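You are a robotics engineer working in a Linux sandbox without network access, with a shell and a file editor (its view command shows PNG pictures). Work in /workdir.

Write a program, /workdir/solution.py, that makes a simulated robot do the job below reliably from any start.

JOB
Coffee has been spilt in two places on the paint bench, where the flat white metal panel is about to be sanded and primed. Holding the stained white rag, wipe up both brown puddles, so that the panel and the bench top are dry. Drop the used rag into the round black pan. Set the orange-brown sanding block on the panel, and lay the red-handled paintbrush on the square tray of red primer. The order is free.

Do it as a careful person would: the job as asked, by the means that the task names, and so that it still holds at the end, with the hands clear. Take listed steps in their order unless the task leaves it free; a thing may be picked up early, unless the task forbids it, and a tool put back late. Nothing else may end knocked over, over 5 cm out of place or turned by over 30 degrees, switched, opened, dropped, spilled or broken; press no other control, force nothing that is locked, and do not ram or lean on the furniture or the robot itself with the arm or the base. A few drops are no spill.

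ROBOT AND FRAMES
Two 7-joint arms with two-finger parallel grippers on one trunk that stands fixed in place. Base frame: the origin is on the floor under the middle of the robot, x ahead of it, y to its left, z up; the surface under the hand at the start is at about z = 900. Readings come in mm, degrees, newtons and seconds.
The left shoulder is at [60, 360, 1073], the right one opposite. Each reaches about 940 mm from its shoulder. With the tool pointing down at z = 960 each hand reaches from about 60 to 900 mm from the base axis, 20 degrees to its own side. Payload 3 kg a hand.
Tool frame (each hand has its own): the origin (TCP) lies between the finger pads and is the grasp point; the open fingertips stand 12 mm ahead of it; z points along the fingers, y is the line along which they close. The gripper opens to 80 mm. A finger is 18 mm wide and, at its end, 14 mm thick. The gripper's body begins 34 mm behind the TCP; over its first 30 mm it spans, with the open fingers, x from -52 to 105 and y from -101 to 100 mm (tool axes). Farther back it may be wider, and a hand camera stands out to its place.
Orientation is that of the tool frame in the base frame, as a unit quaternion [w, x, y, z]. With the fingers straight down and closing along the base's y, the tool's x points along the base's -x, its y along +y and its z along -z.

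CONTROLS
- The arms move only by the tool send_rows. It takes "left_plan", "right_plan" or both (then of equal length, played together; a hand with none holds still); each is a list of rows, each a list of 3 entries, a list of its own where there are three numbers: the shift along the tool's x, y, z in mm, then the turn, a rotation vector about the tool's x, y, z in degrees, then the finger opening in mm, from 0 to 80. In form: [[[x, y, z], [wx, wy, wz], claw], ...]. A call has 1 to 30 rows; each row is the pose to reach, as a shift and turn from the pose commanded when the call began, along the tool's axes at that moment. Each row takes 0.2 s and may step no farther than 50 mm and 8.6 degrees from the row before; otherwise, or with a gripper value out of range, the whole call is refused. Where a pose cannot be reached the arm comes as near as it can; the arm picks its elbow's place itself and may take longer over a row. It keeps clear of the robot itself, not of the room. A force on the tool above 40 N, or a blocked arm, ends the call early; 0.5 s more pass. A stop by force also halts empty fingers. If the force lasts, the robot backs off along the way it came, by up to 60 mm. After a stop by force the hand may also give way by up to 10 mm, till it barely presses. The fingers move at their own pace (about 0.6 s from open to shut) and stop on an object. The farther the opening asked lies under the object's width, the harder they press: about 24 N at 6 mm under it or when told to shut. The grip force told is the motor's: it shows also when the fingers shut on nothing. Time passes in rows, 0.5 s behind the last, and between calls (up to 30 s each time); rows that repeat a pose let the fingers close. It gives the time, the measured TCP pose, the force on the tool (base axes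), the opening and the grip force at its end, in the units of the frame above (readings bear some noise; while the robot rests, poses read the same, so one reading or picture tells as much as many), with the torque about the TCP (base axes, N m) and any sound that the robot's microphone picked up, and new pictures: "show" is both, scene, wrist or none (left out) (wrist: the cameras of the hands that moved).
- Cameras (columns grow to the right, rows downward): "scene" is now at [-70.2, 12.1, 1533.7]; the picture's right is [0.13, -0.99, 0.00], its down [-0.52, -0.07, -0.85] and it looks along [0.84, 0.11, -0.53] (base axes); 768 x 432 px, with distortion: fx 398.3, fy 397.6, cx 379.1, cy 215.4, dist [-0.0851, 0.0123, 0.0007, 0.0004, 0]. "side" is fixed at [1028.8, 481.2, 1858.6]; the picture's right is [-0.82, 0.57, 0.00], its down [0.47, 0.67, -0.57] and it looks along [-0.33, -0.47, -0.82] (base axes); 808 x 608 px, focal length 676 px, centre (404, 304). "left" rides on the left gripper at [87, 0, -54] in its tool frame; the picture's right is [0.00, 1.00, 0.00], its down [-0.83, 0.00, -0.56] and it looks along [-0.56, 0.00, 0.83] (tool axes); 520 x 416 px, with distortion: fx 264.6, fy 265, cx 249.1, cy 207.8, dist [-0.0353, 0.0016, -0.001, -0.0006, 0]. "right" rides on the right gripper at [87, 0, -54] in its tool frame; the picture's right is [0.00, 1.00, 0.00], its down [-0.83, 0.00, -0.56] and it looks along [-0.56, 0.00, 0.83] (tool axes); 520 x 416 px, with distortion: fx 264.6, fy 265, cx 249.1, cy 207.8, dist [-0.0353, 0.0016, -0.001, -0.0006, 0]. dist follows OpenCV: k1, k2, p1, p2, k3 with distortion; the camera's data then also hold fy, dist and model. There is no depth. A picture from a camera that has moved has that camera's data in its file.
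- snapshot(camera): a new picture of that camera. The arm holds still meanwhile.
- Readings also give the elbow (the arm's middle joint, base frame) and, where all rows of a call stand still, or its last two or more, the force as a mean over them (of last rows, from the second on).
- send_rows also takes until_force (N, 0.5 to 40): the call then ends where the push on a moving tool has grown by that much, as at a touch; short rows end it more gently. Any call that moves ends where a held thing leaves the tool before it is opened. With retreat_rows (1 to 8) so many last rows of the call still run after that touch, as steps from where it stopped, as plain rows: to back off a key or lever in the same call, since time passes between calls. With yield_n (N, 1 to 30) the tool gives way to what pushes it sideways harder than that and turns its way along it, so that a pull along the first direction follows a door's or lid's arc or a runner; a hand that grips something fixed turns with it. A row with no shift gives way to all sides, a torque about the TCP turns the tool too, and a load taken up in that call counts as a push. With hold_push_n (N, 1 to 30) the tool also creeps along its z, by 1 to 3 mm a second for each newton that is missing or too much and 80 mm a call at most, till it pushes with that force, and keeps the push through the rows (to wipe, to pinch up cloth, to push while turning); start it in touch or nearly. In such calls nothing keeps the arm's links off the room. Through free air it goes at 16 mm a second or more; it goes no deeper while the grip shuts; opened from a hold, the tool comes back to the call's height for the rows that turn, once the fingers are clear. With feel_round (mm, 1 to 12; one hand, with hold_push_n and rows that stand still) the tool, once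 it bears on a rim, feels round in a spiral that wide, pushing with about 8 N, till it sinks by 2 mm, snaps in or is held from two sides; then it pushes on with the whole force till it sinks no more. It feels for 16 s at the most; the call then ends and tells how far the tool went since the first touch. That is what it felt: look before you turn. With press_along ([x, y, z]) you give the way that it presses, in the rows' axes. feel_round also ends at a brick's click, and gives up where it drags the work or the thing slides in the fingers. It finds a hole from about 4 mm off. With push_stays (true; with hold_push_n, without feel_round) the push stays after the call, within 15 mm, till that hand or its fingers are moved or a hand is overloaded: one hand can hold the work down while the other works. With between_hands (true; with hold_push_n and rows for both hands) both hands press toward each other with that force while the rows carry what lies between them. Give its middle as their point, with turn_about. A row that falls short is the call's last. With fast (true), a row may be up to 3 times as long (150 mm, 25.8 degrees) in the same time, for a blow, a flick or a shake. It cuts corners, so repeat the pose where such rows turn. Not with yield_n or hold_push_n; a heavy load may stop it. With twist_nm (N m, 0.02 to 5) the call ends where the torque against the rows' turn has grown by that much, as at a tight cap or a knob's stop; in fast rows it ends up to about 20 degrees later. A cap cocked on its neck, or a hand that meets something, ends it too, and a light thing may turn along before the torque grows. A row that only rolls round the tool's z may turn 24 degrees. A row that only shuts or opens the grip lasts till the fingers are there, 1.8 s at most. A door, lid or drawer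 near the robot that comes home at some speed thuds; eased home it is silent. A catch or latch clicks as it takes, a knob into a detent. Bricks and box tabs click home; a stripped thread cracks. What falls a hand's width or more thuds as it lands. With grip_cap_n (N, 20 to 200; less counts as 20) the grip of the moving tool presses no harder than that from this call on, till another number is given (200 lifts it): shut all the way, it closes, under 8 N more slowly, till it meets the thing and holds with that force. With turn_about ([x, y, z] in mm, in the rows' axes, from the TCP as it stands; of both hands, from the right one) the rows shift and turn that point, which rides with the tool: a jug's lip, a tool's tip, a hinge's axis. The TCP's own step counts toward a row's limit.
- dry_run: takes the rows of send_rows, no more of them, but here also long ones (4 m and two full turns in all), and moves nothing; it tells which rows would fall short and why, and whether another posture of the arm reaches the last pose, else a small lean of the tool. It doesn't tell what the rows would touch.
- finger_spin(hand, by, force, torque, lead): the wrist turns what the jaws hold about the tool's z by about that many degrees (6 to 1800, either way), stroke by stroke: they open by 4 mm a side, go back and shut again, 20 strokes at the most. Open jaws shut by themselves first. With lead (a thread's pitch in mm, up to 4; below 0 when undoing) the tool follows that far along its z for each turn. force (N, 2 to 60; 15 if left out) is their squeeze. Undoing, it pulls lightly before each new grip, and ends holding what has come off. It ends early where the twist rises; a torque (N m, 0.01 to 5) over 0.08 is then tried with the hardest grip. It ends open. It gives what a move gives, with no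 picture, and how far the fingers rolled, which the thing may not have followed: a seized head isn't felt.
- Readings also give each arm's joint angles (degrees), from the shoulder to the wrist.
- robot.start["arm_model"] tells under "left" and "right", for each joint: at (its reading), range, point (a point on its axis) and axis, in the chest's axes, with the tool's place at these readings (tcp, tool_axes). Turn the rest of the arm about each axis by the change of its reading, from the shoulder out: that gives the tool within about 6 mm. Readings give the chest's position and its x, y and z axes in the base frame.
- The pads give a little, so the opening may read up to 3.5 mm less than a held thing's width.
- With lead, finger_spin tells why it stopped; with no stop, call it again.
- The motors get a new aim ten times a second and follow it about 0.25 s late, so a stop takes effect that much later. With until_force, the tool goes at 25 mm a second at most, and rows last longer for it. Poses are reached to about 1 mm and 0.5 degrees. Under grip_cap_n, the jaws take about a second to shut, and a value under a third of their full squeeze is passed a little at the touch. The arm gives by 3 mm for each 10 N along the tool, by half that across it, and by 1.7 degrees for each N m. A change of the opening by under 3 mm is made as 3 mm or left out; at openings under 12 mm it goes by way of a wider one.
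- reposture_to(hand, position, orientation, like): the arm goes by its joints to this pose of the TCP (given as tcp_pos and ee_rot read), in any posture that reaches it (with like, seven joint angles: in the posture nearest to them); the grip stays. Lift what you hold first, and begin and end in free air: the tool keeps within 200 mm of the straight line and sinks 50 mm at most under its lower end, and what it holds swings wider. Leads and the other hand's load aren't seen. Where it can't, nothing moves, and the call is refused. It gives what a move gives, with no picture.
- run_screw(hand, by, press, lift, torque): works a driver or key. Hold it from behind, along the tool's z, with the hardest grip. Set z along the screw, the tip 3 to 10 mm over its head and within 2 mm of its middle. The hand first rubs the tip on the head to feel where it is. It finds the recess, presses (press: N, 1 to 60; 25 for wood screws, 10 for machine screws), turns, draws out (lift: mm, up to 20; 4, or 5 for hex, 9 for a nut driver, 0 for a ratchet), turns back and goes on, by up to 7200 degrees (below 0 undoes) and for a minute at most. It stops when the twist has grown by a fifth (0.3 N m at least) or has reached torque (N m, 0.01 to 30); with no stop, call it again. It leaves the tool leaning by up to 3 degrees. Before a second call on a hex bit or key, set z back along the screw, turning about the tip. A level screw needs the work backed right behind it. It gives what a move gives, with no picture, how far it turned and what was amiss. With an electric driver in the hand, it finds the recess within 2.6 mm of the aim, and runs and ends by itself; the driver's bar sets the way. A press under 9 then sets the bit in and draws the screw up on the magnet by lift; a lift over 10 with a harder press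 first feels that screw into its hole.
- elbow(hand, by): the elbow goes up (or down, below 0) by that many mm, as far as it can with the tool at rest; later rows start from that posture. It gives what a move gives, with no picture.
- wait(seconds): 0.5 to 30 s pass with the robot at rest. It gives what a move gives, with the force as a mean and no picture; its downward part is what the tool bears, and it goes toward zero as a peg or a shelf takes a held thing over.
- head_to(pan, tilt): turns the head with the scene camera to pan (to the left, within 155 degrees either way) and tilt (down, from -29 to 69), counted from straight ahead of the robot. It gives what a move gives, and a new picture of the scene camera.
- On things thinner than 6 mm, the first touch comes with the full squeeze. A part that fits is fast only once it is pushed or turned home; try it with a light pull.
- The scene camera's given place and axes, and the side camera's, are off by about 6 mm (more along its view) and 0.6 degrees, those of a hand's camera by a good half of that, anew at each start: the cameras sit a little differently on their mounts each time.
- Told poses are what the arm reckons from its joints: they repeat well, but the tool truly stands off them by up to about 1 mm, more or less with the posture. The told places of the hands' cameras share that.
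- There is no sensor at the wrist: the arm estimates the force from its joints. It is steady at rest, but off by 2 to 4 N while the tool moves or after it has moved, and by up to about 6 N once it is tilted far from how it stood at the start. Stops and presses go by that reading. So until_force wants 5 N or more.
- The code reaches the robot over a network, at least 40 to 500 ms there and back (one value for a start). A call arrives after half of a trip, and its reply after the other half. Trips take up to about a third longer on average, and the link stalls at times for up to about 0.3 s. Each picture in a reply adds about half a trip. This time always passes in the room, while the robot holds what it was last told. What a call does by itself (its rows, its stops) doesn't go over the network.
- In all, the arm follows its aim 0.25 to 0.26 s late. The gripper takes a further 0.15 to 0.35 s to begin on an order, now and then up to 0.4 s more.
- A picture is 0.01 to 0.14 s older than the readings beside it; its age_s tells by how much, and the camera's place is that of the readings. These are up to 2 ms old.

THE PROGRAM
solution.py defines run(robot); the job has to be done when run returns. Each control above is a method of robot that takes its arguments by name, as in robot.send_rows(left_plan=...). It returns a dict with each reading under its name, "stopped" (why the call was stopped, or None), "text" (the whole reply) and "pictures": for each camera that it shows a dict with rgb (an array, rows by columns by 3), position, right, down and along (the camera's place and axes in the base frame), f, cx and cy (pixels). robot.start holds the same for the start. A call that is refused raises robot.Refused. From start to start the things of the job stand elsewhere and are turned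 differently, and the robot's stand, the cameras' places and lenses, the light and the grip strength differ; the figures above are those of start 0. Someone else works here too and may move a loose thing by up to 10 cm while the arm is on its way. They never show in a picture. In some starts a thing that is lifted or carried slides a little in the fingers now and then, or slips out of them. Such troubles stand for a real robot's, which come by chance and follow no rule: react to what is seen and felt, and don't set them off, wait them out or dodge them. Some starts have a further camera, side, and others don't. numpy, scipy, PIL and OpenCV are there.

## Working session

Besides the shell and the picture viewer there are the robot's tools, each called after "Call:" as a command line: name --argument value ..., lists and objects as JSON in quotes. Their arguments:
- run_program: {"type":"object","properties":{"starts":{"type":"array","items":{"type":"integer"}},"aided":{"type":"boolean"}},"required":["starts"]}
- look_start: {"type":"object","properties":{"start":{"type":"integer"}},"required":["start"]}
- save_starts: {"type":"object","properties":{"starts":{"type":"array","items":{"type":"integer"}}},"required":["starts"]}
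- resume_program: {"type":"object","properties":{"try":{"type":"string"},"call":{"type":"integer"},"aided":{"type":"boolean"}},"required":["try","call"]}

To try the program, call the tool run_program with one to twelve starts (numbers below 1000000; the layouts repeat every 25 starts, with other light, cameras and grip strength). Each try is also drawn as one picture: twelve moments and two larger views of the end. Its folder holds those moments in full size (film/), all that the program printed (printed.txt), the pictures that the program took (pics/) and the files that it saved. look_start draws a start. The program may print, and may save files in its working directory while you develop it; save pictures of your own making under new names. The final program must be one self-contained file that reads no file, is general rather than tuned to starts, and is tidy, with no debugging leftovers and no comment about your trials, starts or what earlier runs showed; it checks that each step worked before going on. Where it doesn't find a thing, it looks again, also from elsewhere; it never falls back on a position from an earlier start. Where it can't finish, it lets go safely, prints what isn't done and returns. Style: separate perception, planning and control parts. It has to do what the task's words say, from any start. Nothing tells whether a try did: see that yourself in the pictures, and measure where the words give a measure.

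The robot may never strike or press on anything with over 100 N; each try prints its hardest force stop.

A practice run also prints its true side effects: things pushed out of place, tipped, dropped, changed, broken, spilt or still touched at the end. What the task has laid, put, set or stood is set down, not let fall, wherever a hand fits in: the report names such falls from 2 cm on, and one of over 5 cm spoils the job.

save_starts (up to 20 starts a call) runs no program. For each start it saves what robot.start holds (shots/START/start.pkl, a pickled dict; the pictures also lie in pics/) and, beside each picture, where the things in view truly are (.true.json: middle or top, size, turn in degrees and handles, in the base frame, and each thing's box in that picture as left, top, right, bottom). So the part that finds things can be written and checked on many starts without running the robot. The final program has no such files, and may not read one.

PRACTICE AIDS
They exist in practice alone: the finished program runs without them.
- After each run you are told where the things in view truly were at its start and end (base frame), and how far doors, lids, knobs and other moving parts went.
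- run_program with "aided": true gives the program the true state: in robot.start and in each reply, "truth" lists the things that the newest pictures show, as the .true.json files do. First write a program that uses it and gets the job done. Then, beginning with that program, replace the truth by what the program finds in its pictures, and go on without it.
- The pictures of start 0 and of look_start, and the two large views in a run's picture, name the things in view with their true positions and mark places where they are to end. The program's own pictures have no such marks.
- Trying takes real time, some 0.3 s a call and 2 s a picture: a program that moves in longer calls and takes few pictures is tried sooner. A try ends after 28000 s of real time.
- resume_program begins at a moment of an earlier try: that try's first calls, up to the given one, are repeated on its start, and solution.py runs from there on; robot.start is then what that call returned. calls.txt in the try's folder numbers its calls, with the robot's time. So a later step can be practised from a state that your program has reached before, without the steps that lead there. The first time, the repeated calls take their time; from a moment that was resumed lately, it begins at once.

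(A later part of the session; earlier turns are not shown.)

View /workdir/scratch/m.png

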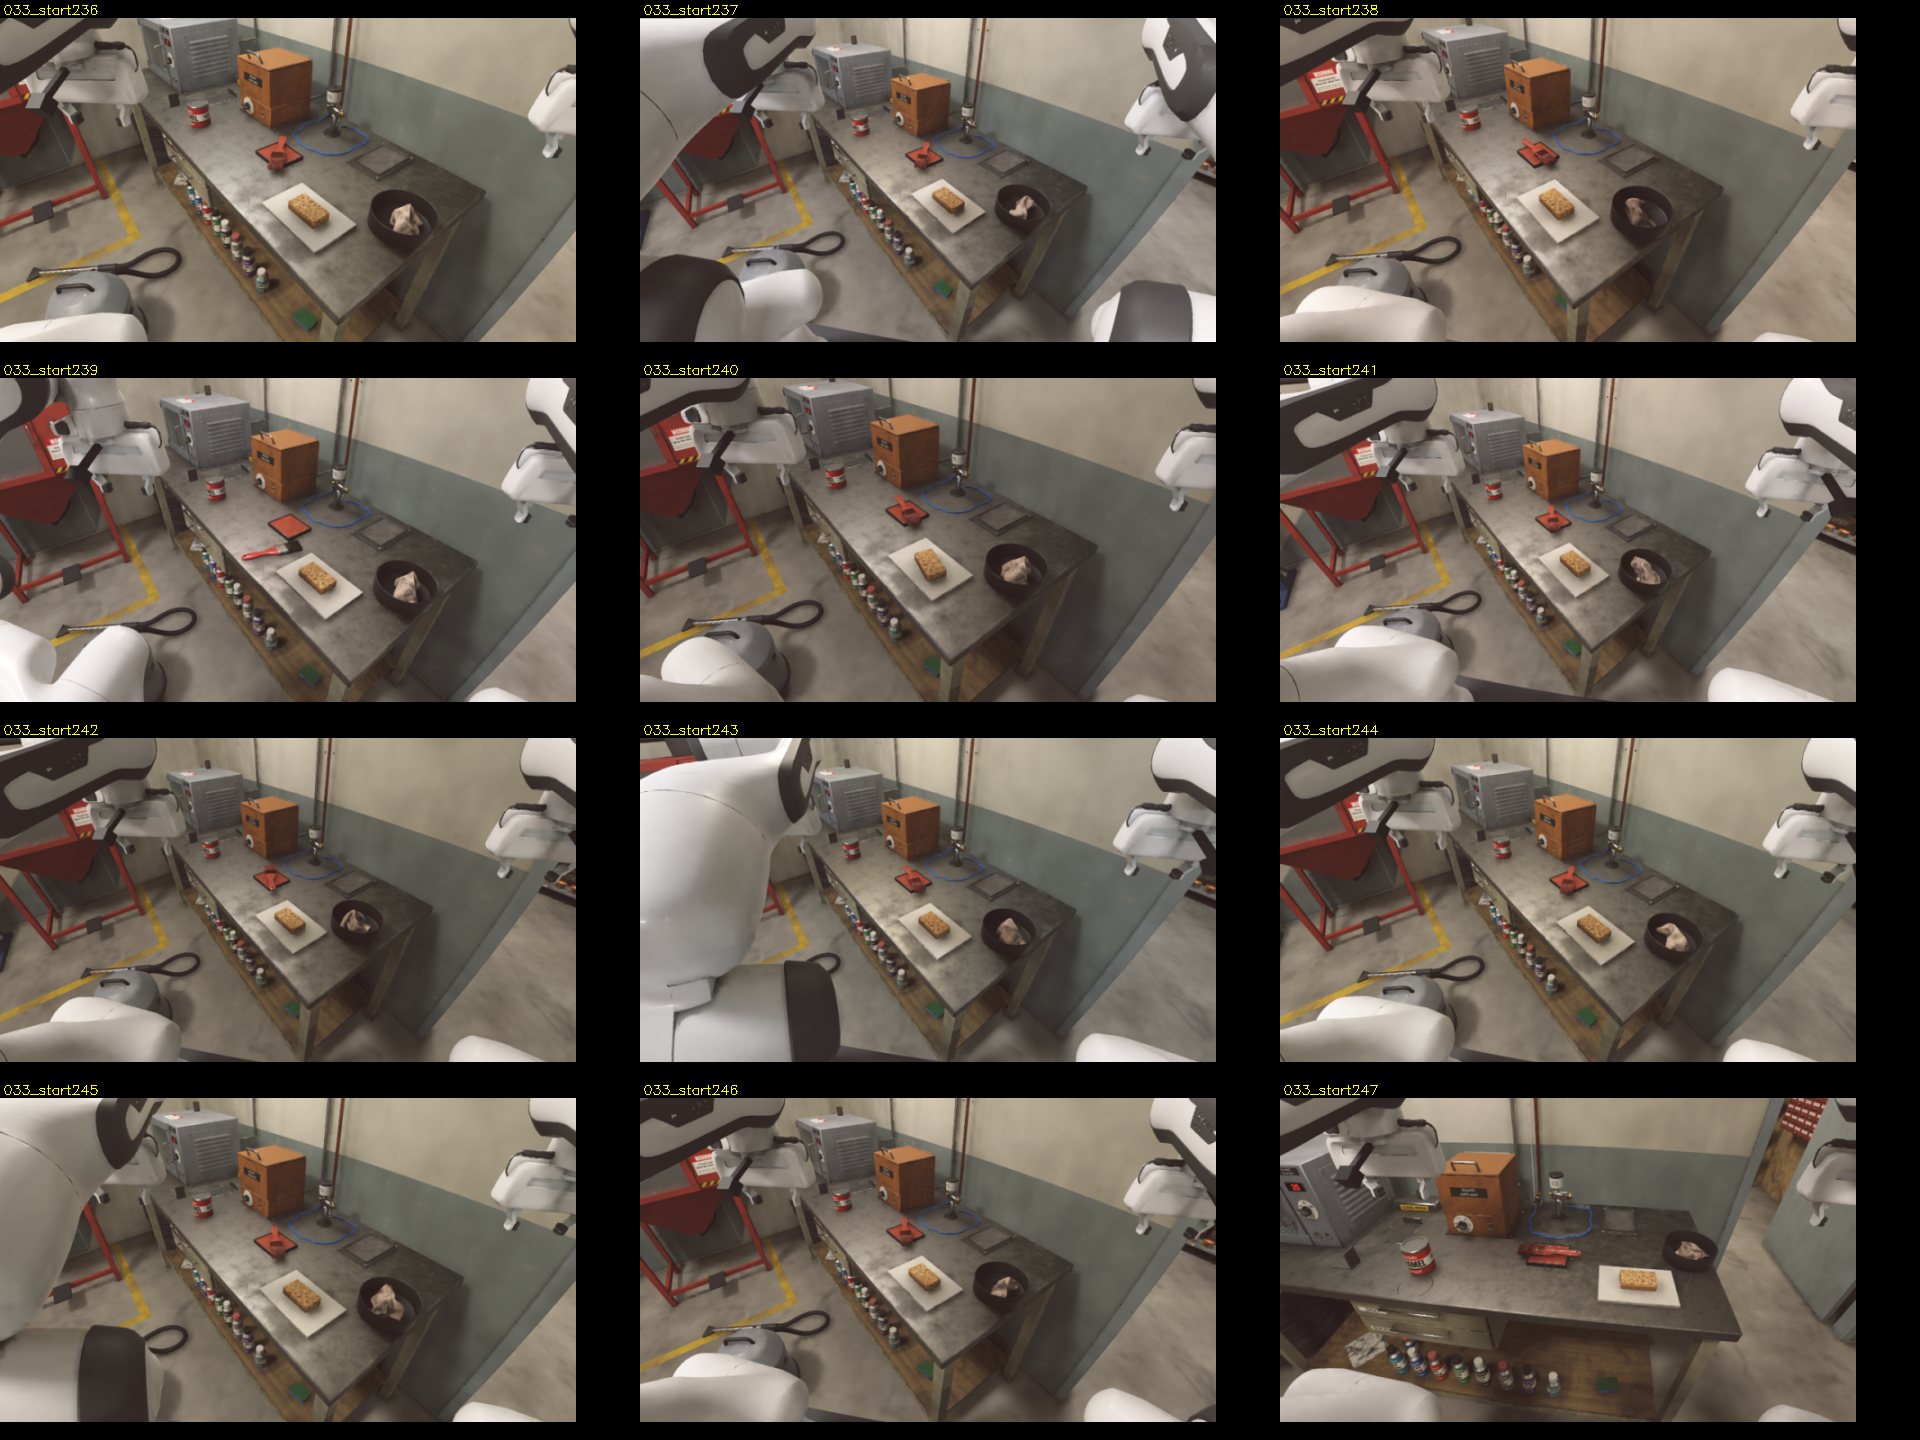

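View /workdir/scratch/dry.png

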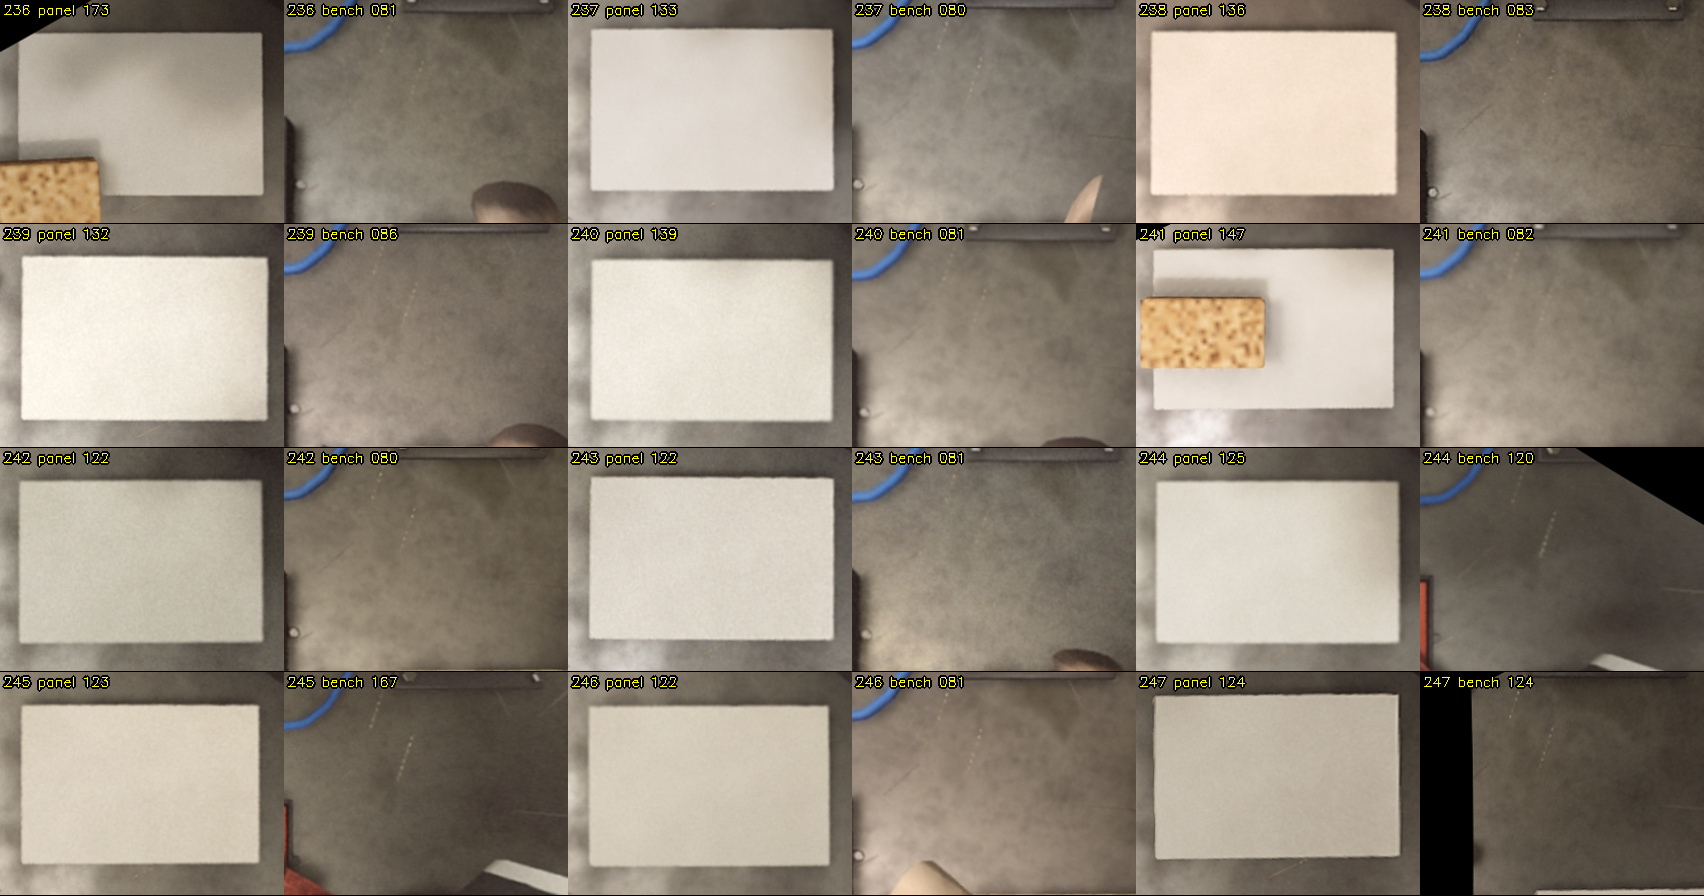

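View /workdir/runs/033_start239/film.png

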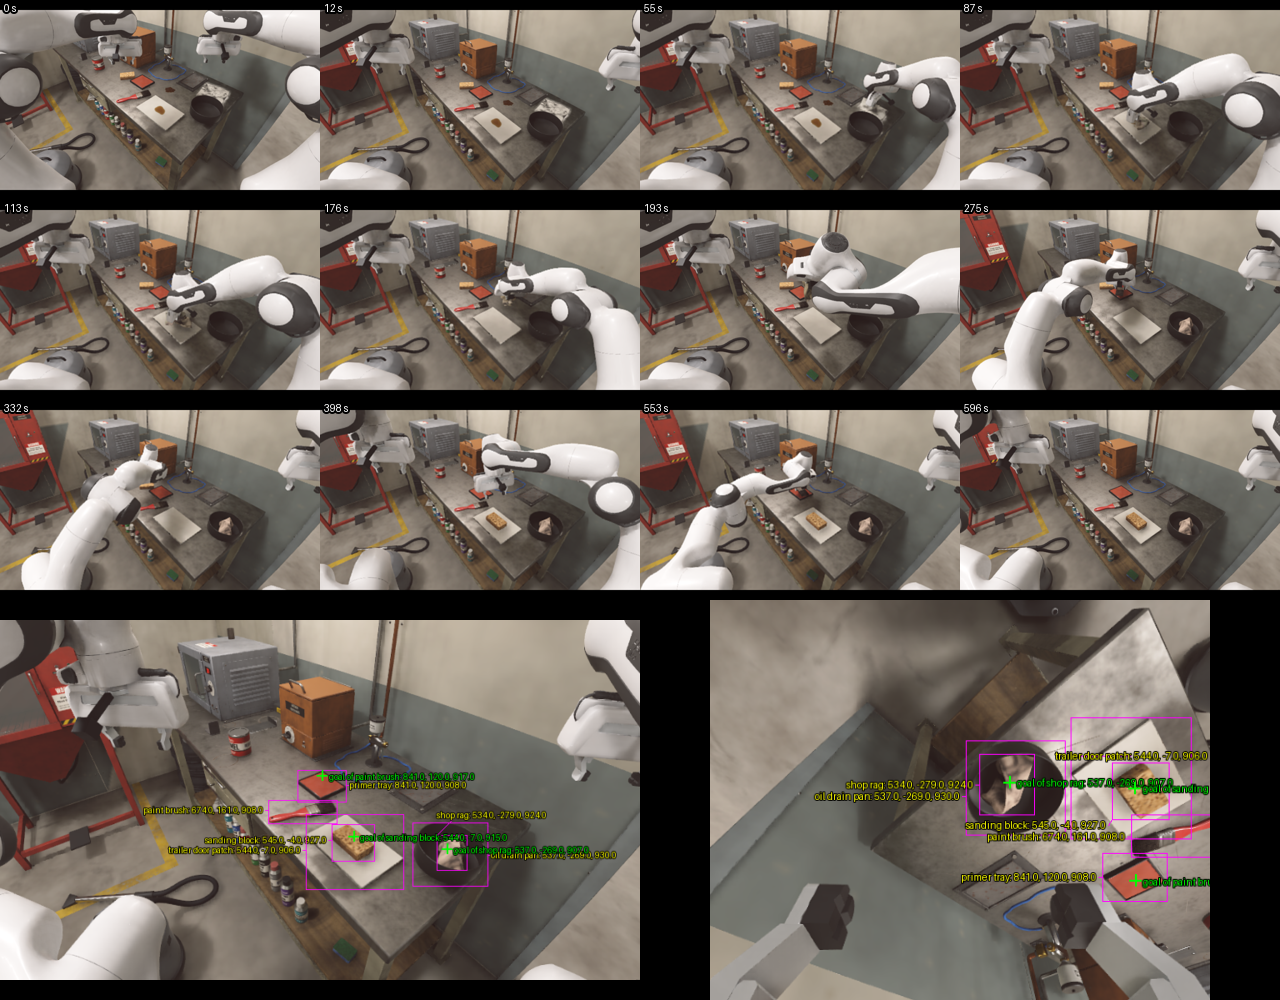

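```bash
cd /workdir; cat src/d_control.py
```

```text
# ======================================================================================
# Control
# ======================================================================================

class Rig:
    """The robot's calls, with its latest readings."""

    def __init__(self, robot):
        self.robot = robot
        self.readings = dict(robot.start)

    def call(self, method, **arguments):
        try:
            reply = getattr(self.robot, method)(**arguments)
        except self.robot.Refused as refusal:
            raise Trouble(f"{method} was refused: {refusal}") from refusal
        self.readings.update(reply)
        return reply

    def tool(self, side):
        w, x, y, z = self.readings[f"{side}_ee_rot"]
        return np.array(self.readings[f"{side}_tcp_pos"], float), Rotation.from_quat([x, y, z, w]).as_matrix()

    def picture(self, camera):
        return self.call("snapshot", camera=camera)["pictures"][camera]

    def turn_head(self, pan, tilt):
        return self.call("head_to", pan=float(pan), tilt=float(tilt))["pictures"]["scene"]


class Hand:
    """Moves one hand through poses and works its fingers."""
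    ROWS_A_CALL = 27
    TURN_A_ROW = 7.5

    def __init__(self, rig, arm):
        self.rig, self.arm, self.side = rig, arm, arm.side
        self.asked = min(OPEN, self.width)
        self.load = None
        self.slipped = False

    @property
    def pose(self):
        roll = self.rig.readings[f"{self.side}_joint angles"][6]
        return self.arm.unwound(pose_from_axes(*self.rig.tool(self.side)), roll)

    @property
    def width(self):
        return float(self.rig.readings[f"{self.side}_gripper_width"])

    @property
    def elbow(self):
        return np.array(self.rig.readings[f"{self.side}_elbow"], float)

    @property
    def lift_force(self):
        return float(self.rig.readings[f"{self.side}_ft_force"][2])

    @property
    def holding(self):
        return self.load is not None and not self.slipped and self.width > (1.3 if self.load.hangs else 10.0)

    def take(self, load):
        self.load, self.slipped = load, False

    def check_load(self):
        if self.load is not None and not self.holding:
            raise Trouble(f"the {self.load.shape.name} is not in the fingers")

    def _send(self, poses, **options):
        position, axes = self.rig.tool(self.side)
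        poses = np.asarray(poses)
        shifts = (poses[:, :3] - position) @ axes
        turns = Rotation.from_matrix(axes.T @ tool_axes(poses)).as_rotvec(degrees=True)
        rows = [[shift.tolist(), turn.tolist(), self.asked] for shift, turn in zip(shifts, turns)]
        return self._play(rows, options)

    def _play(self, rows, options):
        stopped = self.rig.call("send_rows", **{f"{self.side}_plan": rows}, **options)["stopped"]
        self.slipped = self.slipped or "left the tool" in (stopped or "")
        return stopped

    def follow(self, waypoints, step=35.0, settle=2, **options):
        """Go through the waypoints at `step` mm a row; returns why the arm stopped early, or None."""
        poses, last = [], self.pose
        for goal in np.atleast_2d(waypoints):
            turn = abs(goal[3] - last[3]) + apart(goal[4:], last[4:])
            rows = max(1, math.ceil(apart(goal[:3], last[:3]) / step), math.ceil(turn / self.TURN_A_ROW))
            poses.extend(np.linspace(last, goal, rows + 1)[1:])
            last = goal
        for first in range(0, len(poses), self.ROWS_A_CALL):
            part = poses[first:first + self.ROWS_A_CALL]
            stopped = self._send(part + [part[-1]] * settle, **options)
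            if stopped:
                return stopped
        return None

    def move(self, waypoints, step=35.0):
        """Follow the waypoints through free air, and make sure that the hand got there."""
        goal = np.atleast_2d(waypoints)[-1]
        stopped = self.follow(waypoints, step)
        if not stopped and apart(self.pose[:3], goal[:3]) > 2.5:
            stopped = self.follow(goal, step)
        self.check_load()
        if stopped or apart(self.pose[:3], goal[:3]) > 8:
            raise Trouble(f"the {self.side} hand did not get there: {stopped}")

    def feel(self, goal, force):
        """Go slowly toward the goal till something pushes back; returns the distance left."""
        self.follow(goal, step=5.0, settle=0, until_force=force)
        self.check_load()
        return apart(self.pose[:3], goal[:3])

    def land(self, pose):
        """Set the fingertips down where `pose` has them; returns the force that was read just before."""
        self.stay(2)
        idle = self.lift_force
        self.feel(raised(pose, -6), 6)
        return idle

    def pressing(self, force):
        """Options that keep the hand pushing straight down."""
        down = self.rig.tool(self.side)[1].T @ [0, 0, -1.0]
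        return {"hold_push_n": float(np.clip(force, 1, 30)), "press_along": down.tolist()}

    def stay(self, rows, **options):
        self._play([[[0.0] * 3, [0.0] * 3, self.asked]] * rows, options)

    def shake(self):
        """Jerk and twist the hand while the fingers work, to rid it of cloth that clings."""
        jerks = [(50, 0), (50, 20), (0, 0), (0, -20), (50, 0), (0, 0)]
        self.asked = OPEN
        self._play([[[0.0, 0.0, -up], [0.0, 0.0, roll], opening]
                    for opening in (OPEN, 25.0, OPEN) for up, roll in jerks], {"fast": True})

    def grip(self, opening, rows=3, **options):
        self.asked = float(opening)
        self.stay(rows, **options)
```

```bash
cd /workdir; cat src/c_planning.py
```

```text
# ======================================================================================
# Planning
# ======================================================================================

BLOCKED = 1e4
APPROACH = 100.0
TIP_GAP = 2.5


class World:
    """The things as last seen, and the room that is known to be free: from the robot out to each of them."""
    CELL, CELLS, ELBOW_ROOM = 8.0, 400, 145.0

    def __init__(self, own_places):
        self.things = {}
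        self.puddles = []
        self._own_room = np.vstack([xy + ring(self.ELBOW_ROOM, 16) for xy in own_places])
        self._room = np.zeros((self.CELLS, self.CELLS), np.uint8)
        self._bench_points = []
        self.clear_way_to(own_places[0])

    def __getitem__(self, shape):
        if shape not in self:
            raise Trouble(f"the {shape.name} has not been found")
        return self.things[shape.name]

    def __contains__(self, shape):
        return shape.name in self.things

    def note(self, thing):
        self.things[thing.shape.name] = thing
        self._bench_points.extend(thing.outline(-thing.shape.width / 8))
        self._bench = ConvexHull(self._bench_points).equations
        if thing.shape not in FIXTURES:
            self.clear_way_to(thing.xy)

    def note_puddles(self, puddles):
        self.puddles = list(puddles)
        for puddle in puddles:
            for xy in puddle.xy + ring(puddle.radius / 2, 4):
                self.clear_way_to(xy)

    def forget(self, shape):
        self.things.pop(shape.name, None)

    def _cells(self, xy):
        return np.clip(np.rint(xy / self.CELL + self.CELLS / 2), 0, self.CELLS - 1).astype(np.int32)

    def clear_way_to(self, xy):
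        corners = self._cells(np.vstack([self._own_room, xy + ring(self.ELBOW_ROOM, 16)]))
        cv2.fillConvexPoly(self._room, cv2.convexHull(corners), 1)
        inside, outside = (ndimage.distance_transform_edt(self._room == value) for value in (1, 0))
        self._room_margin = self.CELL * (inside - outside)

    def room_margin(self, xy):
        cells = self._cells(xy)
        return self._room_margin[cells[..., 1], cells[..., 0]]

    def bench_margin(self, xy):
        """How far points lie inside the part of the bench that the things span."""
        return -(xy @ self._bench[:, :2].T + self._bench[:, 2]).max(-1)

    def bad_to_drop_at(self, xy):
        """Whether a rag that slipped at xy would fall into the pan or on a puddle."""
        places = [(puddle.xy, puddle.radius) for puddle in self.puddles]
        places += [(self[PAN].xy, PAN.radius)] if PAN in self else []
        return sum(np.linalg.norm(xy - centre, axis=-1) < radius + 55 for centre, radius in places)

    def middle(self):
        return np.mean([thing.xy for thing in self.things.values()], axis=0)

    def floor(self, xy, reach=0.0):
        """The height of the bench, or of a low thing on it that comes within `reach` of xy."""
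        height = np.full(np.shape(xy)[:-1], BENCH_Z)
        for thing in [self[shape] for shape in LOW_THINGS if shape in self]:
            height = np.where(thing.margin(xy) > -reach, thing.top, height)
        return height[()]

    def underside(self, thing, along):
        """The height of a thing's underside along its axis; one of its ends may lie on a low thing."""
        axis = np.linspace(-0.5, 0.5, 23) * thing.shape.length
        floor = np.maximum(self.floor(thing.to_world(np.outer(axis, [1, 0]))), thing.base)
        borne = floor > thing.base
        borne[[0, -1]] = True
        return np.interp(along, axis[borne], floor[borne])

    def distance(self, points, skip=()):
        nearest = np.full(points.shape[:-1], np.inf)
        for thing in self.things.values():
            if thing.shape.name not in skip:
                nearest = np.minimum(nearest, thing.distance(points))
        return nearest


class Arm:
    """Reach and joint limits of one arm, reckoned for the posture with the elbow up."""
    FOREARM_KINK = math.radians(12.1)

    def __init__(self, side, start):
        model = start["arm_model"][side]
        points, tcp = np.array(model["point"], float), np.array(model["tcp"], float)
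        last_axis = np.array(model["axis"][6], float)
        self.side = side
        self.sign = 1.0 if side == "left" else -1.0
        self.shoulder = np.array(start["chest position"]) + points[0] @ np.array(start["chest axes"])
        self.upper, self.fore = apart(points[3], points[1]), apart(points[5], points[3])
        self.tool_length = abs((tcp - points[5]) @ last_axis)
        self.wrist_offset = float(np.linalg.norm(np.cross(tcp - points[5], last_axis)))
        self.roll_range = model["range"][6]

    def azimuth(self, xy):
        return bearing(xy - self.shoulder[:2])

    def span(self, xy):
        return apart(xy, self.shoulder[:2])

    def unwound(self, poses, roll=None):
        """The same poses with the yaw that the last joint can take, or the one nearest to `roll`."""
        poses = np.array(poses, float)
        middle = self.azimuth(poses[..., :2]) + self.sign * (np.mean(self.roll_range) if roll is None else roll)
        poses[..., 3] = middle + wrapped(poses[..., 3] - middle)
        return poses

    def posture(self, poses, axes):
        """Elbow, wrist, the wrist's bend and the last joint's angle."""
        fingers = axes[:, :, 2]
        hub = poses[:, :3] - self.tool_length * fingers
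        forearm = at_height(unit(hub[:, :2] - self.shoulder[:2]), 0.0)
        for _ in range(4):
            back = -unit(forearm - (forearm * fingers).sum(1, keepdims=True) * fingers)
            wrist = hub + self.wrist_offset * back
            line = wrist - self.shoulder
            stretch = np.linalg.norm(line, axis=1)
            level = at_height(unit(line[:, :2]), 0.0)
            rise = np.arcsin(line[:, 2] / stretch)
            sweep = (stretch ** 2 + self.upper ** 2 - self.fore ** 2) / (2 * stretch * self.upper)
            pitch = rise + np.arccos(np.clip(sweep, -1, 1))
            elbow = self.shoulder + self.upper * (np.cos(pitch)[:, None] * level + np.outer(np.sin(pitch), [0, 0, 1]))
            pitch = np.arcsin(unit(wrist - elbow)[:, 2]) - self.FOREARM_KINK
            forearm = np.cos(pitch)[:, None] * level + np.outer(np.sin(pitch), [0, 0, 1])
        bend = np.degrees(np.arccos(np.clip((forearm * fingers).sum(1), -1, 1)))
        bend *= np.sign((np.cross(forearm, fingers) * np.cross(level, [0, 0, -1.0])).sum(1))
        twist = np.degrees(np.arctan2((back * axes[:, :, 1]).sum(1), (back * axes[:, :, 0]).sum(1)))
        plain = poses[:, 3] - self.azimuth(poses[:, :2])
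        return elbow, wrist, bend, self.sign * (plain + wrapped(twist - plain))

    def strain(self, wrist, bend, roll):
        stretch = np.linalg.norm(wrist - self.shoulder, axis=1)
        slack = self.upper + self.fore - stretch
        play = np.minimum(roll - self.roll_range[0], self.roll_range[1] - roll)
        return (shortfall(slack, 7, 35) + shortfall(stretch, 235, 290)
                + shortfall(bend, 12, 32) + shortfall(play, 8, 25))

    def rest_pose(self):
        ahead = self.shoulder + [300, self.sign * 30, 230]
        return np.array([*ahead, 0.0, 0.0, 0.0])


def shortfall(value, least, enough):
    """Cost: 0 from `enough` on, 1 at `least`, and prohibitive below it."""
    lack = np.clip((enough - value) / (enough - least), 0, None)
    return np.where(lack > 1, BLOCKED * lack, lack ** 2)


def travel(poses, start):
    change = np.abs(poses - start)
    return change[..., :3].sum(-1) / 4000 + change[..., 3] / 900 + change[..., 4:].sum(-1) / 600


def cheapest(cost, what):
    best = int(np.argmin(cost))
    if not cost[best] < BLOCKED:
        raise Trouble(f"no way to {what}")
    return best


class Planner:
    """Chooses poses and paths for one arm."""
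    BODY = np.vstack([box_points(box, 26) for box in HAND_BOXES])
    FLANGE = np.array([[0, 0, -135, 48], [0, 0, -175, 50], [0, 0, -215, 58], [0, 0, -255, 55],
                       [48, 48, -122, 22], [48, -48, -122, 22]], float)

    def __init__(self, arm, world):
        self.arm, self.world = arm, world

    def cost(self, poses, opening, load=None, touch=(), enough=25.0):
        """Strain and nearness to things; fingers and load may touch the bench and `touch`, if given."""
        poses = np.atleast_2d(poses)
        axes = tool_axes(poses)
        elbow, wrist, bend, roll = self.arm.posture(poses, axes)
        cost = self.arm.strain(wrist, bend, roll)
        fit = np.flatnonzero(cost < BLOCKED)
        for part in np.array_split(fit, len(fit) // 1500 + 1):
            cost[part] += self._nearness(poses[part], axes[part], elbow[part], wrist[part],
                                         opening, load, touch, enough)
        return cost

    def _nearness(self, poses, axes, elbow, wrist, opening, load, touch, enough):
        def gap(points, skip=()):
            distance = self.world.distance(points, skip)
            return distance if skip else np.minimum(distance, points[..., 2] - BENCH_Z)

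        names = [shape.name for shape in touch]
        body, flange, fingers = (placed(points, poses, axes)
                                 for points in (self.BODY, self.FLANGE[:, :3], finger_points(opening)))
        forearm = wrist[:, None] + np.linspace(0, 1, 8)[:, None] * (elbow - wrist)[:, None]
        links = np.minimum((gap(flange) - self.FLANGE[:, 3]).min(1), gap(forearm).min(1) - 75)
        room = np.minimum(self.world.room_margin(body[..., :2]).min(1),
                          (self.world.room_margin(flange[..., :2]) - self.FLANGE[:, 3]).min(1))
        cost = (shortfall(np.minimum(gap(body).min(1), links), 4, enough) + shortfall(room, 0, 20)
                + shortfall(gap(fingers, names).min(1), 3, 12))
        return cost if load is None else cost + self._load_cost(poses, load, names)

    def _load_cost(self, poses, load, touched):
        """Nearness of the load to things, and how badly it would land if it slipped."""
        xy, yaw, base = load.place(poses)
        cost = shortfall(self.world.bench_margin(xy), -12, 0)
        if load.hangs and touched:
            return cost
        outline = load.shape.outline()
        rim = outline if load.hangs else np.vstack([outline, rim_of(outline, 20)[0]])
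        rim = xy[:, None] + turned(rim, yaw[:, None])
        gap = self.world.distance(at_height(rim, base[:, None]), touched).min(1)
        if touched:
            return cost + shortfall(gap, 3, 14)
        cost += shortfall(np.minimum(gap, base - BENCH_Z), -45 if load.hangs else 3, 14)
        if load.hangs:
            return cost + 0.5 * self.world.bad_to_drop_at(xy)
        uneven = self.world.distance(at_height(rim, BENCH_Z + 5)).min(1) < 0
        return cost + 0.6 * uneven + np.maximum(base - BENCH_Z - 35, 0) / 40

    def route(self, start, goal, opening, load=None):
        """Waypoints from start to goal: straight if that is clear, else over or round what is in the way."""
        def detour(pose, height, inward):
            via = shifted(pose, [*(-inward * heading(self.arm.azimuth(pose[:2]))), 0])
            via[2] = max(via[2], height)
            return via

        top = max(start[2], goal[2])
        rigid = load is not None and not load.hangs
        routes = [[goal]]
        for rise, first, last in itertools.product((0, 35, 80, 150), (0, 70, 170), (0, 70, 170)):
            leave, arrive = detour(start, top + rise, first), detour(goal, top + rise, last)
            routes.append([leave, arrive, goal])
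            if not rigid:
                routes.append([leave, np.r_[(leave[:4] + arrive[:4]) / 2, 0, 0], arrive, goal])
        if rigid:
            aside = turned(unit(goal[:2] - start[:2]), 90)
            for share, turn, offset in itertools.product((0.3, 0.6), (0, 0.5, 1), (0, -45, 45, -100, 100)):
                via = shifted(start + np.repeat([share, turn], 3) * (goal - start), [*(offset * aside), 0])
                routes.append([via, goal])
        ends = self.cost([start, goal], opening, load, enough=35)
        allowance = 1.05 * ends.max() if ends.max() >= BLOCKED else 0.0
        costs = []
        for waypoints in routes:
            legs = list(zip([start] + waypoints, waypoints))
            samples = np.vstack([np.linspace(a, b, 3 + int(60 * travel(b, a) + apart(a[:3], b[:3]) / 25))
                                 for a, b in legs])
            along = self.cost(samples, opening, load, enough=35)
            worst = along.max() if along.max() > allowance else along[along < BLOCKED].max(initial=1.0)
            costs.append(worst + np.minimum(along, 3).mean() + sum(travel(b, a) for a, b in legs))
            if len(costs) == 1 and not rigid and worst <= min(ends.max(), 1.0) + 0.05:
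                break
        return routes[cheapest(np.array(costs), "get there")]

    def attitudes(self, xy, leans, step=15, sideways=(0,)):
        """Yaws and leans (outward, sideways) for a hand near xy."""
        azimuth = self.arm.azimuth(xy)
        roll, outward, side = combinations(np.arange(*self.arm.roll_range, step), leans, sideways)
        return azimuth + self.arm.sign * roll, turned(np.column_stack([outward, side]), azimuth)

    def viewpoint(self, start, target, radius, opening, load=None, avoid=()):
        """A pose from which the hand's camera sees the disc round `target`, unlike those to avoid."""
        yaw, lean = self.attitudes(target[:2], (-30, -15, 0, 15, 30, 40), step=20)
        aims = [(0, -0.15), (0, -0.35)]
        if load is not None:
            aims += [(0, -0.5), (-0.55, -0.4), (0.55, -0.4), (-0.62, -0.1), (0.62, -0.1)]
        ranges = np.array([2.3, 2.9, 3.7, 4.8]) * max(radius, 100)
        which, aim, distance = combinations(range(len(yaw)), range(len(aims)), ranges)
        which, aim = which.astype(int), aim.astype(int)
        poses = make_poses(np.zeros((len(which), 3)), yaw[which], lean[which])
        axes = tool_axes(poses)
        sight = np.einsum("nij,nj->ni", axes, unit(at_height(aims, 1.0) @ CAMERA_AXES)[aim])
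        camera = target - distance[:, None] * sight
        poses[:, :3] = camera - axes @ CAMERA_AT
        slant = np.degrees(np.arccos(-sight[:, 2]))
        keep = slant < 56
        poses, axes, camera, slant, distance = (a[keep] for a in (poses, axes, camera, slant, distance))
        hidden = self._hidden(poses, axes, camera, target, radius, opening, load)
        cost = 4 * hidden + (slant / 55) ** 2 + distance / 500 + 1.5 * travel(poses, start)
        for earlier in avoid:
            cost += 2 * np.clip(1 - np.linalg.norm(camera - earlier, axis=1) / 160, 0, None)
        shortlist = np.argsort(cost)[:2500]
        cost = cost[shortlist] + self.cost(poses[shortlist], opening, load, enough=50)
        return poses[shortlist[cheapest(cost, "look there")]]

    def _hidden(self, poses, axes, camera, target, radius, opening, load):
        """The share of the disc that is out of the picture or behind the fingers, the load or a tall thing."""
        disc = target + at_height(np.vstack([ring(radius, 10), ring(radius / 2, 5)]), 0.0)
        rays = disc - camera[:, None]
        seen = np.einsum("nki,nij->nkj", rays, axes) @ CAMERA_AXES.T
        u, v = seen[..., 0] / seen[..., 2], seen[..., 1] / seen[..., 2]
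        hidden = (seen[..., 2] <= 0) | (np.abs(u) > 0.88) | (np.abs(v) > 0.72)
        hidden |= (v > 0.24) & (np.abs(u) > opening / 200 - 0.06)
        points = camera[:, None, None] + np.linspace(0.15, 0.9, 7)[:, None] * rays[:, :, None]
        for thing in self.world.things.values():
            if thing.shape.height > 40 and apart(thing.xy, target[:2]) > 30:
                hidden |= (thing.distance(points) < 0).any(-1)
        if load is not None:
            xy, yaw, base = (part[:, None, None] for part in load.place(poses))
            local = turned(points[..., :2] - xy, -yaw)
            hidden |= (solid_distance(load.shape, local, points[..., 2] - base) < 22).any(-1)
        return hidden.mean(1)

    def reach(self, start, points, opening, load=None, touch=(), tip=False, leans=(-20, -10, 0, 10, 20, 30, 40)):
        """The attitude that best serves all the points, as one pose per point.

        With `tip`, the points are for the lowest corner of the fingers.
        """
        points = np.atleast_2d(points)
        yaw, lean = self.attitudes(points[0, :2], leans)
        poses = np.stack([make_poses(np.tile(point, (len(yaw), 1)), yaw, lean) for point in points], 1)
        if tip:
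            poses[..., 2] += tip_drop(poses, opening)
        cost = self.cost(poses.reshape(-1, 6), opening, load, touch).reshape(len(yaw), -1).max(1)
        cost += np.linalg.norm(lean, axis=1) / 60 + travel(poses[:, 0], start)
        return poses[cheapest(cost, "reach there")]

    def _approach_cost(self, poses, opening, touch):
        cost = self.cost(poses, opening, touch=touch, enough=16)
        for distance in (0.3 * APPROACH, 0.65 * APPROACH, APPROACH):
            fit = np.flatnonzero(cost < BLOCKED)
            if len(fit):
                cost[fit] = np.maximum(cost[fit], self.cost(backed_off(poses[fit], distance), opening,
                                                            touch=touch, enough=16))
        return cost

    def pinch(self, start, rag, opening):
        """A pose that sets both fingertips down on the rag, square to its edges, and the load that it then is."""
        spots = rag.to_world(lattice((-72, 72), (-72, 72), 13, 13))
        spots = spots[rag.margin(spots) > 12]
        spot, yaw, tilt = combinations(range(len(spots)), np.arange(0, 360, 10), (-20, -10, 0, 10, 18, 25, 30, 34, 38))
        xy = spots[spot.astype(int)]
        poses = self.arm.unwound(make_poses(at_height(xy, rag.base), yaw, -tilt[:, None] * heading(yaw)))
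        poses[:, 2] += tip_drop(poses, opening)
        tips = xy[:, None] + np.array([-0.5, 0.5])[:, None] * opening * heading(yaw + 90)[:, None]
        demerit = (np.linalg.norm(xy - rag.xy, axis=1) / 45) ** 2 + np.abs(tilt) / 50 + travel(poses, start)
        demerit += 3 * shortfall(rag.margin(tips).min(1), -10, 25)
        if rag.shape is RAG:
            askew = wrapped(yaw - rag.yaw, 90)
            demerit += (askew / 22) ** 2
        cost = np.full(len(poses), np.inf)
        for batch in np.array_split(np.argsort(demerit), len(poses) // 500):
            if demerit[batch[0]] < min(cost.min(), BLOCKED):
                cost[batch] = demerit[batch] + self._approach_cost(poses[batch], opening, (RAG, *LOW_THINGS))
        best = cheapest(cost, "pinch the rag")
        hang = np.linalg.norm(rag.outline() - xy[best], axis=1).max() - 15 if rag.shape is RAG else 170.0
        return poses[best], Load(Shape(RAG.name, 120, 120, hang, round=True), hang, hangs=True)

    def hoist(self, start, load):
        """A pose above the start in which a hanging load is clear of the bench."""
        rise, inward, lean = combinations((25, 50, 75), (0, 30, 60, 100), (0, 8, 16))
        outward = heading(self.arm.azimuth(start[:2]))
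        position = at_height(start[:2] - np.outer(inward, outward), BENCH_Z + load.height + rise)
        poses = make_poses(position, np.full(len(rise), start[3]), start[4:] + np.outer(lean, outward))
        cost = self.cost(poses, 0, load) + inward / 100 + lean / 30 + rise / 200
        return poses[cheapest(cost, "lift the rag")]

    def grasp(self, start, thing, support, grips, opening):
        """The grip on a thing with which it can also be set on its support: (pose, load, cost)."""
        (height, along, tilt, flip), demerit = grips
        base = self.world.underside(thing, along)
        picks = self.arm.unwound(holding_poses(thing.xy, thing.yaw, base, height, along, tilt, flip))
        fingers = placed(np.vstack([finger_points(opening), finger_points(opening - 28)]), picks, tool_axes(picks))
        floor = np.maximum(self.world.floor(fingers[..., :2], reach=4), base[:, None])
        picks[:, 2] += np.maximum(floor + TIP_GAP - fingers[..., 2], 0).max(1)
        height = picks[:, 2] - base
        held_share = 1 - (height - tip_drop(picks, opening)) / thing.shape.height
        cost = self._approach_cost(picks, opening, (thing.shape, *LOW_THINGS)) + demerit + travel(picks, start)
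        cost += 2 * shortfall(held_share, 0.45, 0.7)
        choices = []
        for index in np.argsort(cost)[:24]:
            if cost[index] >= min([BLOCKED] + [choice[2] for choice in choices]):
                break
            load = Load(thing.shape, height[index], along[index], tilt[index], flip[index])
            _, place_cost = self._placings(picks[index], load, support, opening)
            choices.append((picks[index], load, cost[index] + place_cost.min()))
        return choices[cheapest(np.array([choice[2] for choice in choices] + [BLOCKED]),
                                f"take the {thing.shape.name}")]

    def within_easy_reach(self, start, thing, support, grips, opening):
        """Whether to take the thing as it lies: it is easy, or at least possible where sliding it is not."""
        try:
            if self.grasp(start, thing, support, grips, opening)[2] < 2.6:
                return True
        except Trouble:
            return False
        try:
            self.slide(start, thing, support, grips, opening)
        except Trouble:
            return True
        return False

    def _placings(self, start, load, support, opening):
        turn, shift = combinations(np.arange(0, 360, 15), (0, 15, 28))
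        xy = support.xy - shift[:, None] * heading(self.arm.azimuth(support.xy))
        poses = self.arm.unwound(holding_poses(xy, support.yaw + turn, support.top,
                                               load.height, load.along, load.tilt, load.flip))
        touch = (support.shape, load.shape)
        cost = np.maximum.reduce([self.cost(poses, opening, load, touch, enough=16),
                                  self.cost(raised(poses, 35), opening, load, touch, enough=16),
                                  self.cost(backed_off(poses, APPROACH), opening, None, touch, enough=16)])
        askew = np.abs(wrapped(turn, 180))
        return poses, cost + askew / 300 + shift / 35 + travel(poses, start)

    def placing(self, start, load, support, opening):
        """The pose that sets the load on the middle of its support."""
        poses, cost = self._placings(start, load, support, opening)
        return poses[cheapest(cost, f"set the {load.shape.name} on the {support.shape.name}")]

    def returning(self, start, load, origin, opening):
        """The pose that puts the load back where it was taken."""
        if load.hangs:
            return self.reach(start, at_height(origin.xy, origin.base + 25), opening, load, (RAG,))[0]
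        return self.arm.unwound(holding_poses(origin.xy, origin.yaw, origin.base,
                                              load.height, load.along, load.tilt, load.flip))[0]

    def slide(self, start, thing, support, grips, opening):
        """Shut fingertips on a thing's top, drawing it to where it can be taken: (touch pose, shift)."""
        poses, touching, demerit = self._touches(start, thing)
        for shift in self._useful_shifts(start, thing, support, grips, opening) if len(poses) else ():
            drawing = [self.cost(shifted(poses, [*(share * shift), 0]), 0, touch=(thing.shape, *LOW_THINGS))
                       for share in (0.5, 1)]
            cost = np.maximum.reduce([touching] + drawing) + demerit
            if cost.min() < BLOCKED:
                return poses[np.argmin(cost)], shift
        raise Trouble(f"no way to draw the {thing.shape.name} nearer")

    def _touches(self, start, thing):
        """The best poses that set shut fingertips on a thing's top, with their cost and their demerit."""
        yaw, lean = self.attitudes(thing.xy, (0, 12, 22, 32, 40, 47, 54), sideways=(-15, 0, 15))
        which, along, side = combinations(range(len(yaw)), (0, -21, 21, -33, 33, -42, 42), (0, -1, 1))
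        yaw, lean = yaw[which.astype(int)], lean[which.astype(int)]
        spots = np.column_stack([along, side * np.maximum(breadth(thing.shape, along) / 2 - 14, 0)])
        top = self.world.underside(thing, along) + thing.shape.height
        poses = make_poses(at_height(thing.to_world(spots), top), yaw, lean)
        poses[:, 2] += tip_drop(poses, 0)
        crooked = np.abs((lean * heading(yaw + 90)).sum(1))
        demerit = (np.linalg.norm(lean, axis=1) / 80 + crooked / 25 + np.abs(along) / 25 + 2 * np.abs(side)
                   + travel(poses, start))
        cost = np.full(len(poses), np.inf)
        for batch in np.array_split(np.argsort(demerit), len(poses) // 1000):
            if np.count_nonzero(cost < BLOCKED) < 150:
                cost[batch] = self._approach_cost(poses[batch], 0, (thing.shape, *LOW_THINGS))
        fit = cost < BLOCKED
        return poses[fit], cost[fit], demerit[fit]

    def _useful_shifts(self, start, thing, support, grips, opening):
        """Clear, straight ways along the bench after which a thing can be taken, the best first."""
        direction, length = combinations(np.arange(0, 360, 18), (55, 90, 130, 170, 210, 250))
        options = []
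        rim = np.vstack([thing.outline(), rim_of(thing.outline(), 25)[0]])
        others = [other for other in self.world.things.values() if other.shape is not thing.shape]
        for shift in length[:, None] * heading(direction):
            moved = replace(thing, xy=thing.xy + shift)
            swept = at_height(rim + np.linspace(0, shift, 6)[:, None], thing.base + 8)
            gaps = np.array([other.distance(swept) for other in others])
            crowding = np.maximum(12 - gaps, 0).sum(-1)
            risk = float(shortfall(gaps[:, -1].min(), 8, 40) + shortfall(self.world.bench_margin(moved.xy), -5, 30))
            if np.diff(crowding).max() > 0 or risk >= BLOCKED:
                continue
            self.world.things[thing.shape.name] = moved
            try:
                ease = self.grasp(start, moved, support, grips, opening)[2]
                options.append((ease + risk + np.linalg.norm(shift) / 200, shift))
            except Trouble:
                continue
            finally:
                self.world.things[thing.shape.name] = thing
        return [shift for _, shift in sorted(options, key=lambda option: option[0])]


def block_grips():
    height, along, tilt, flip = combinations((17, 21), np.arange(-30, 31, 10), np.arange(-30, 31, 7.5), (0, 180))
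    return (height, along, tilt, flip), np.abs(along) / 70 + np.abs(tilt) / 60 + (height - 17) / 20


def brush_grips():
    """Across the metal ferrule, near the brush's point of balance, or else across the handle."""
    height, along, tilt, flip = combinations((14,), (20, -62), np.arange(-30, 31, 7.5), (0, 180))
    return (height, along, tilt, flip), np.abs(tilt) / 60 + np.where(along < 0, 1.0, 0.0)


def wiping_loops(puddle, panel):
    """Loops of points that widen round a puddle and close in again, and keep off the panel's edges."""
    radii = np.array([0.35, 0.7, 1.0, 1.0, 0.65, 0.3]) * np.clip(puddle.radius, 30, 55)
    loops = np.array([puddle.xy + ring(radius, 12) for radius in radii])
    half = np.array([PANEL.length, PANEL.width]) / 2

    def on_panel(xy, inset):
        return panel.to_world(np.clip(panel.to_local(xy), inset - half, half - inset))

    if puddle.on_panel:
        return on_panel(loops, 22)
    return loops + np.maximum(panel.margin(loops) + 40, 0)[..., None] * unit(puddle.xy - on_panel(puddle.xy, 10))
```

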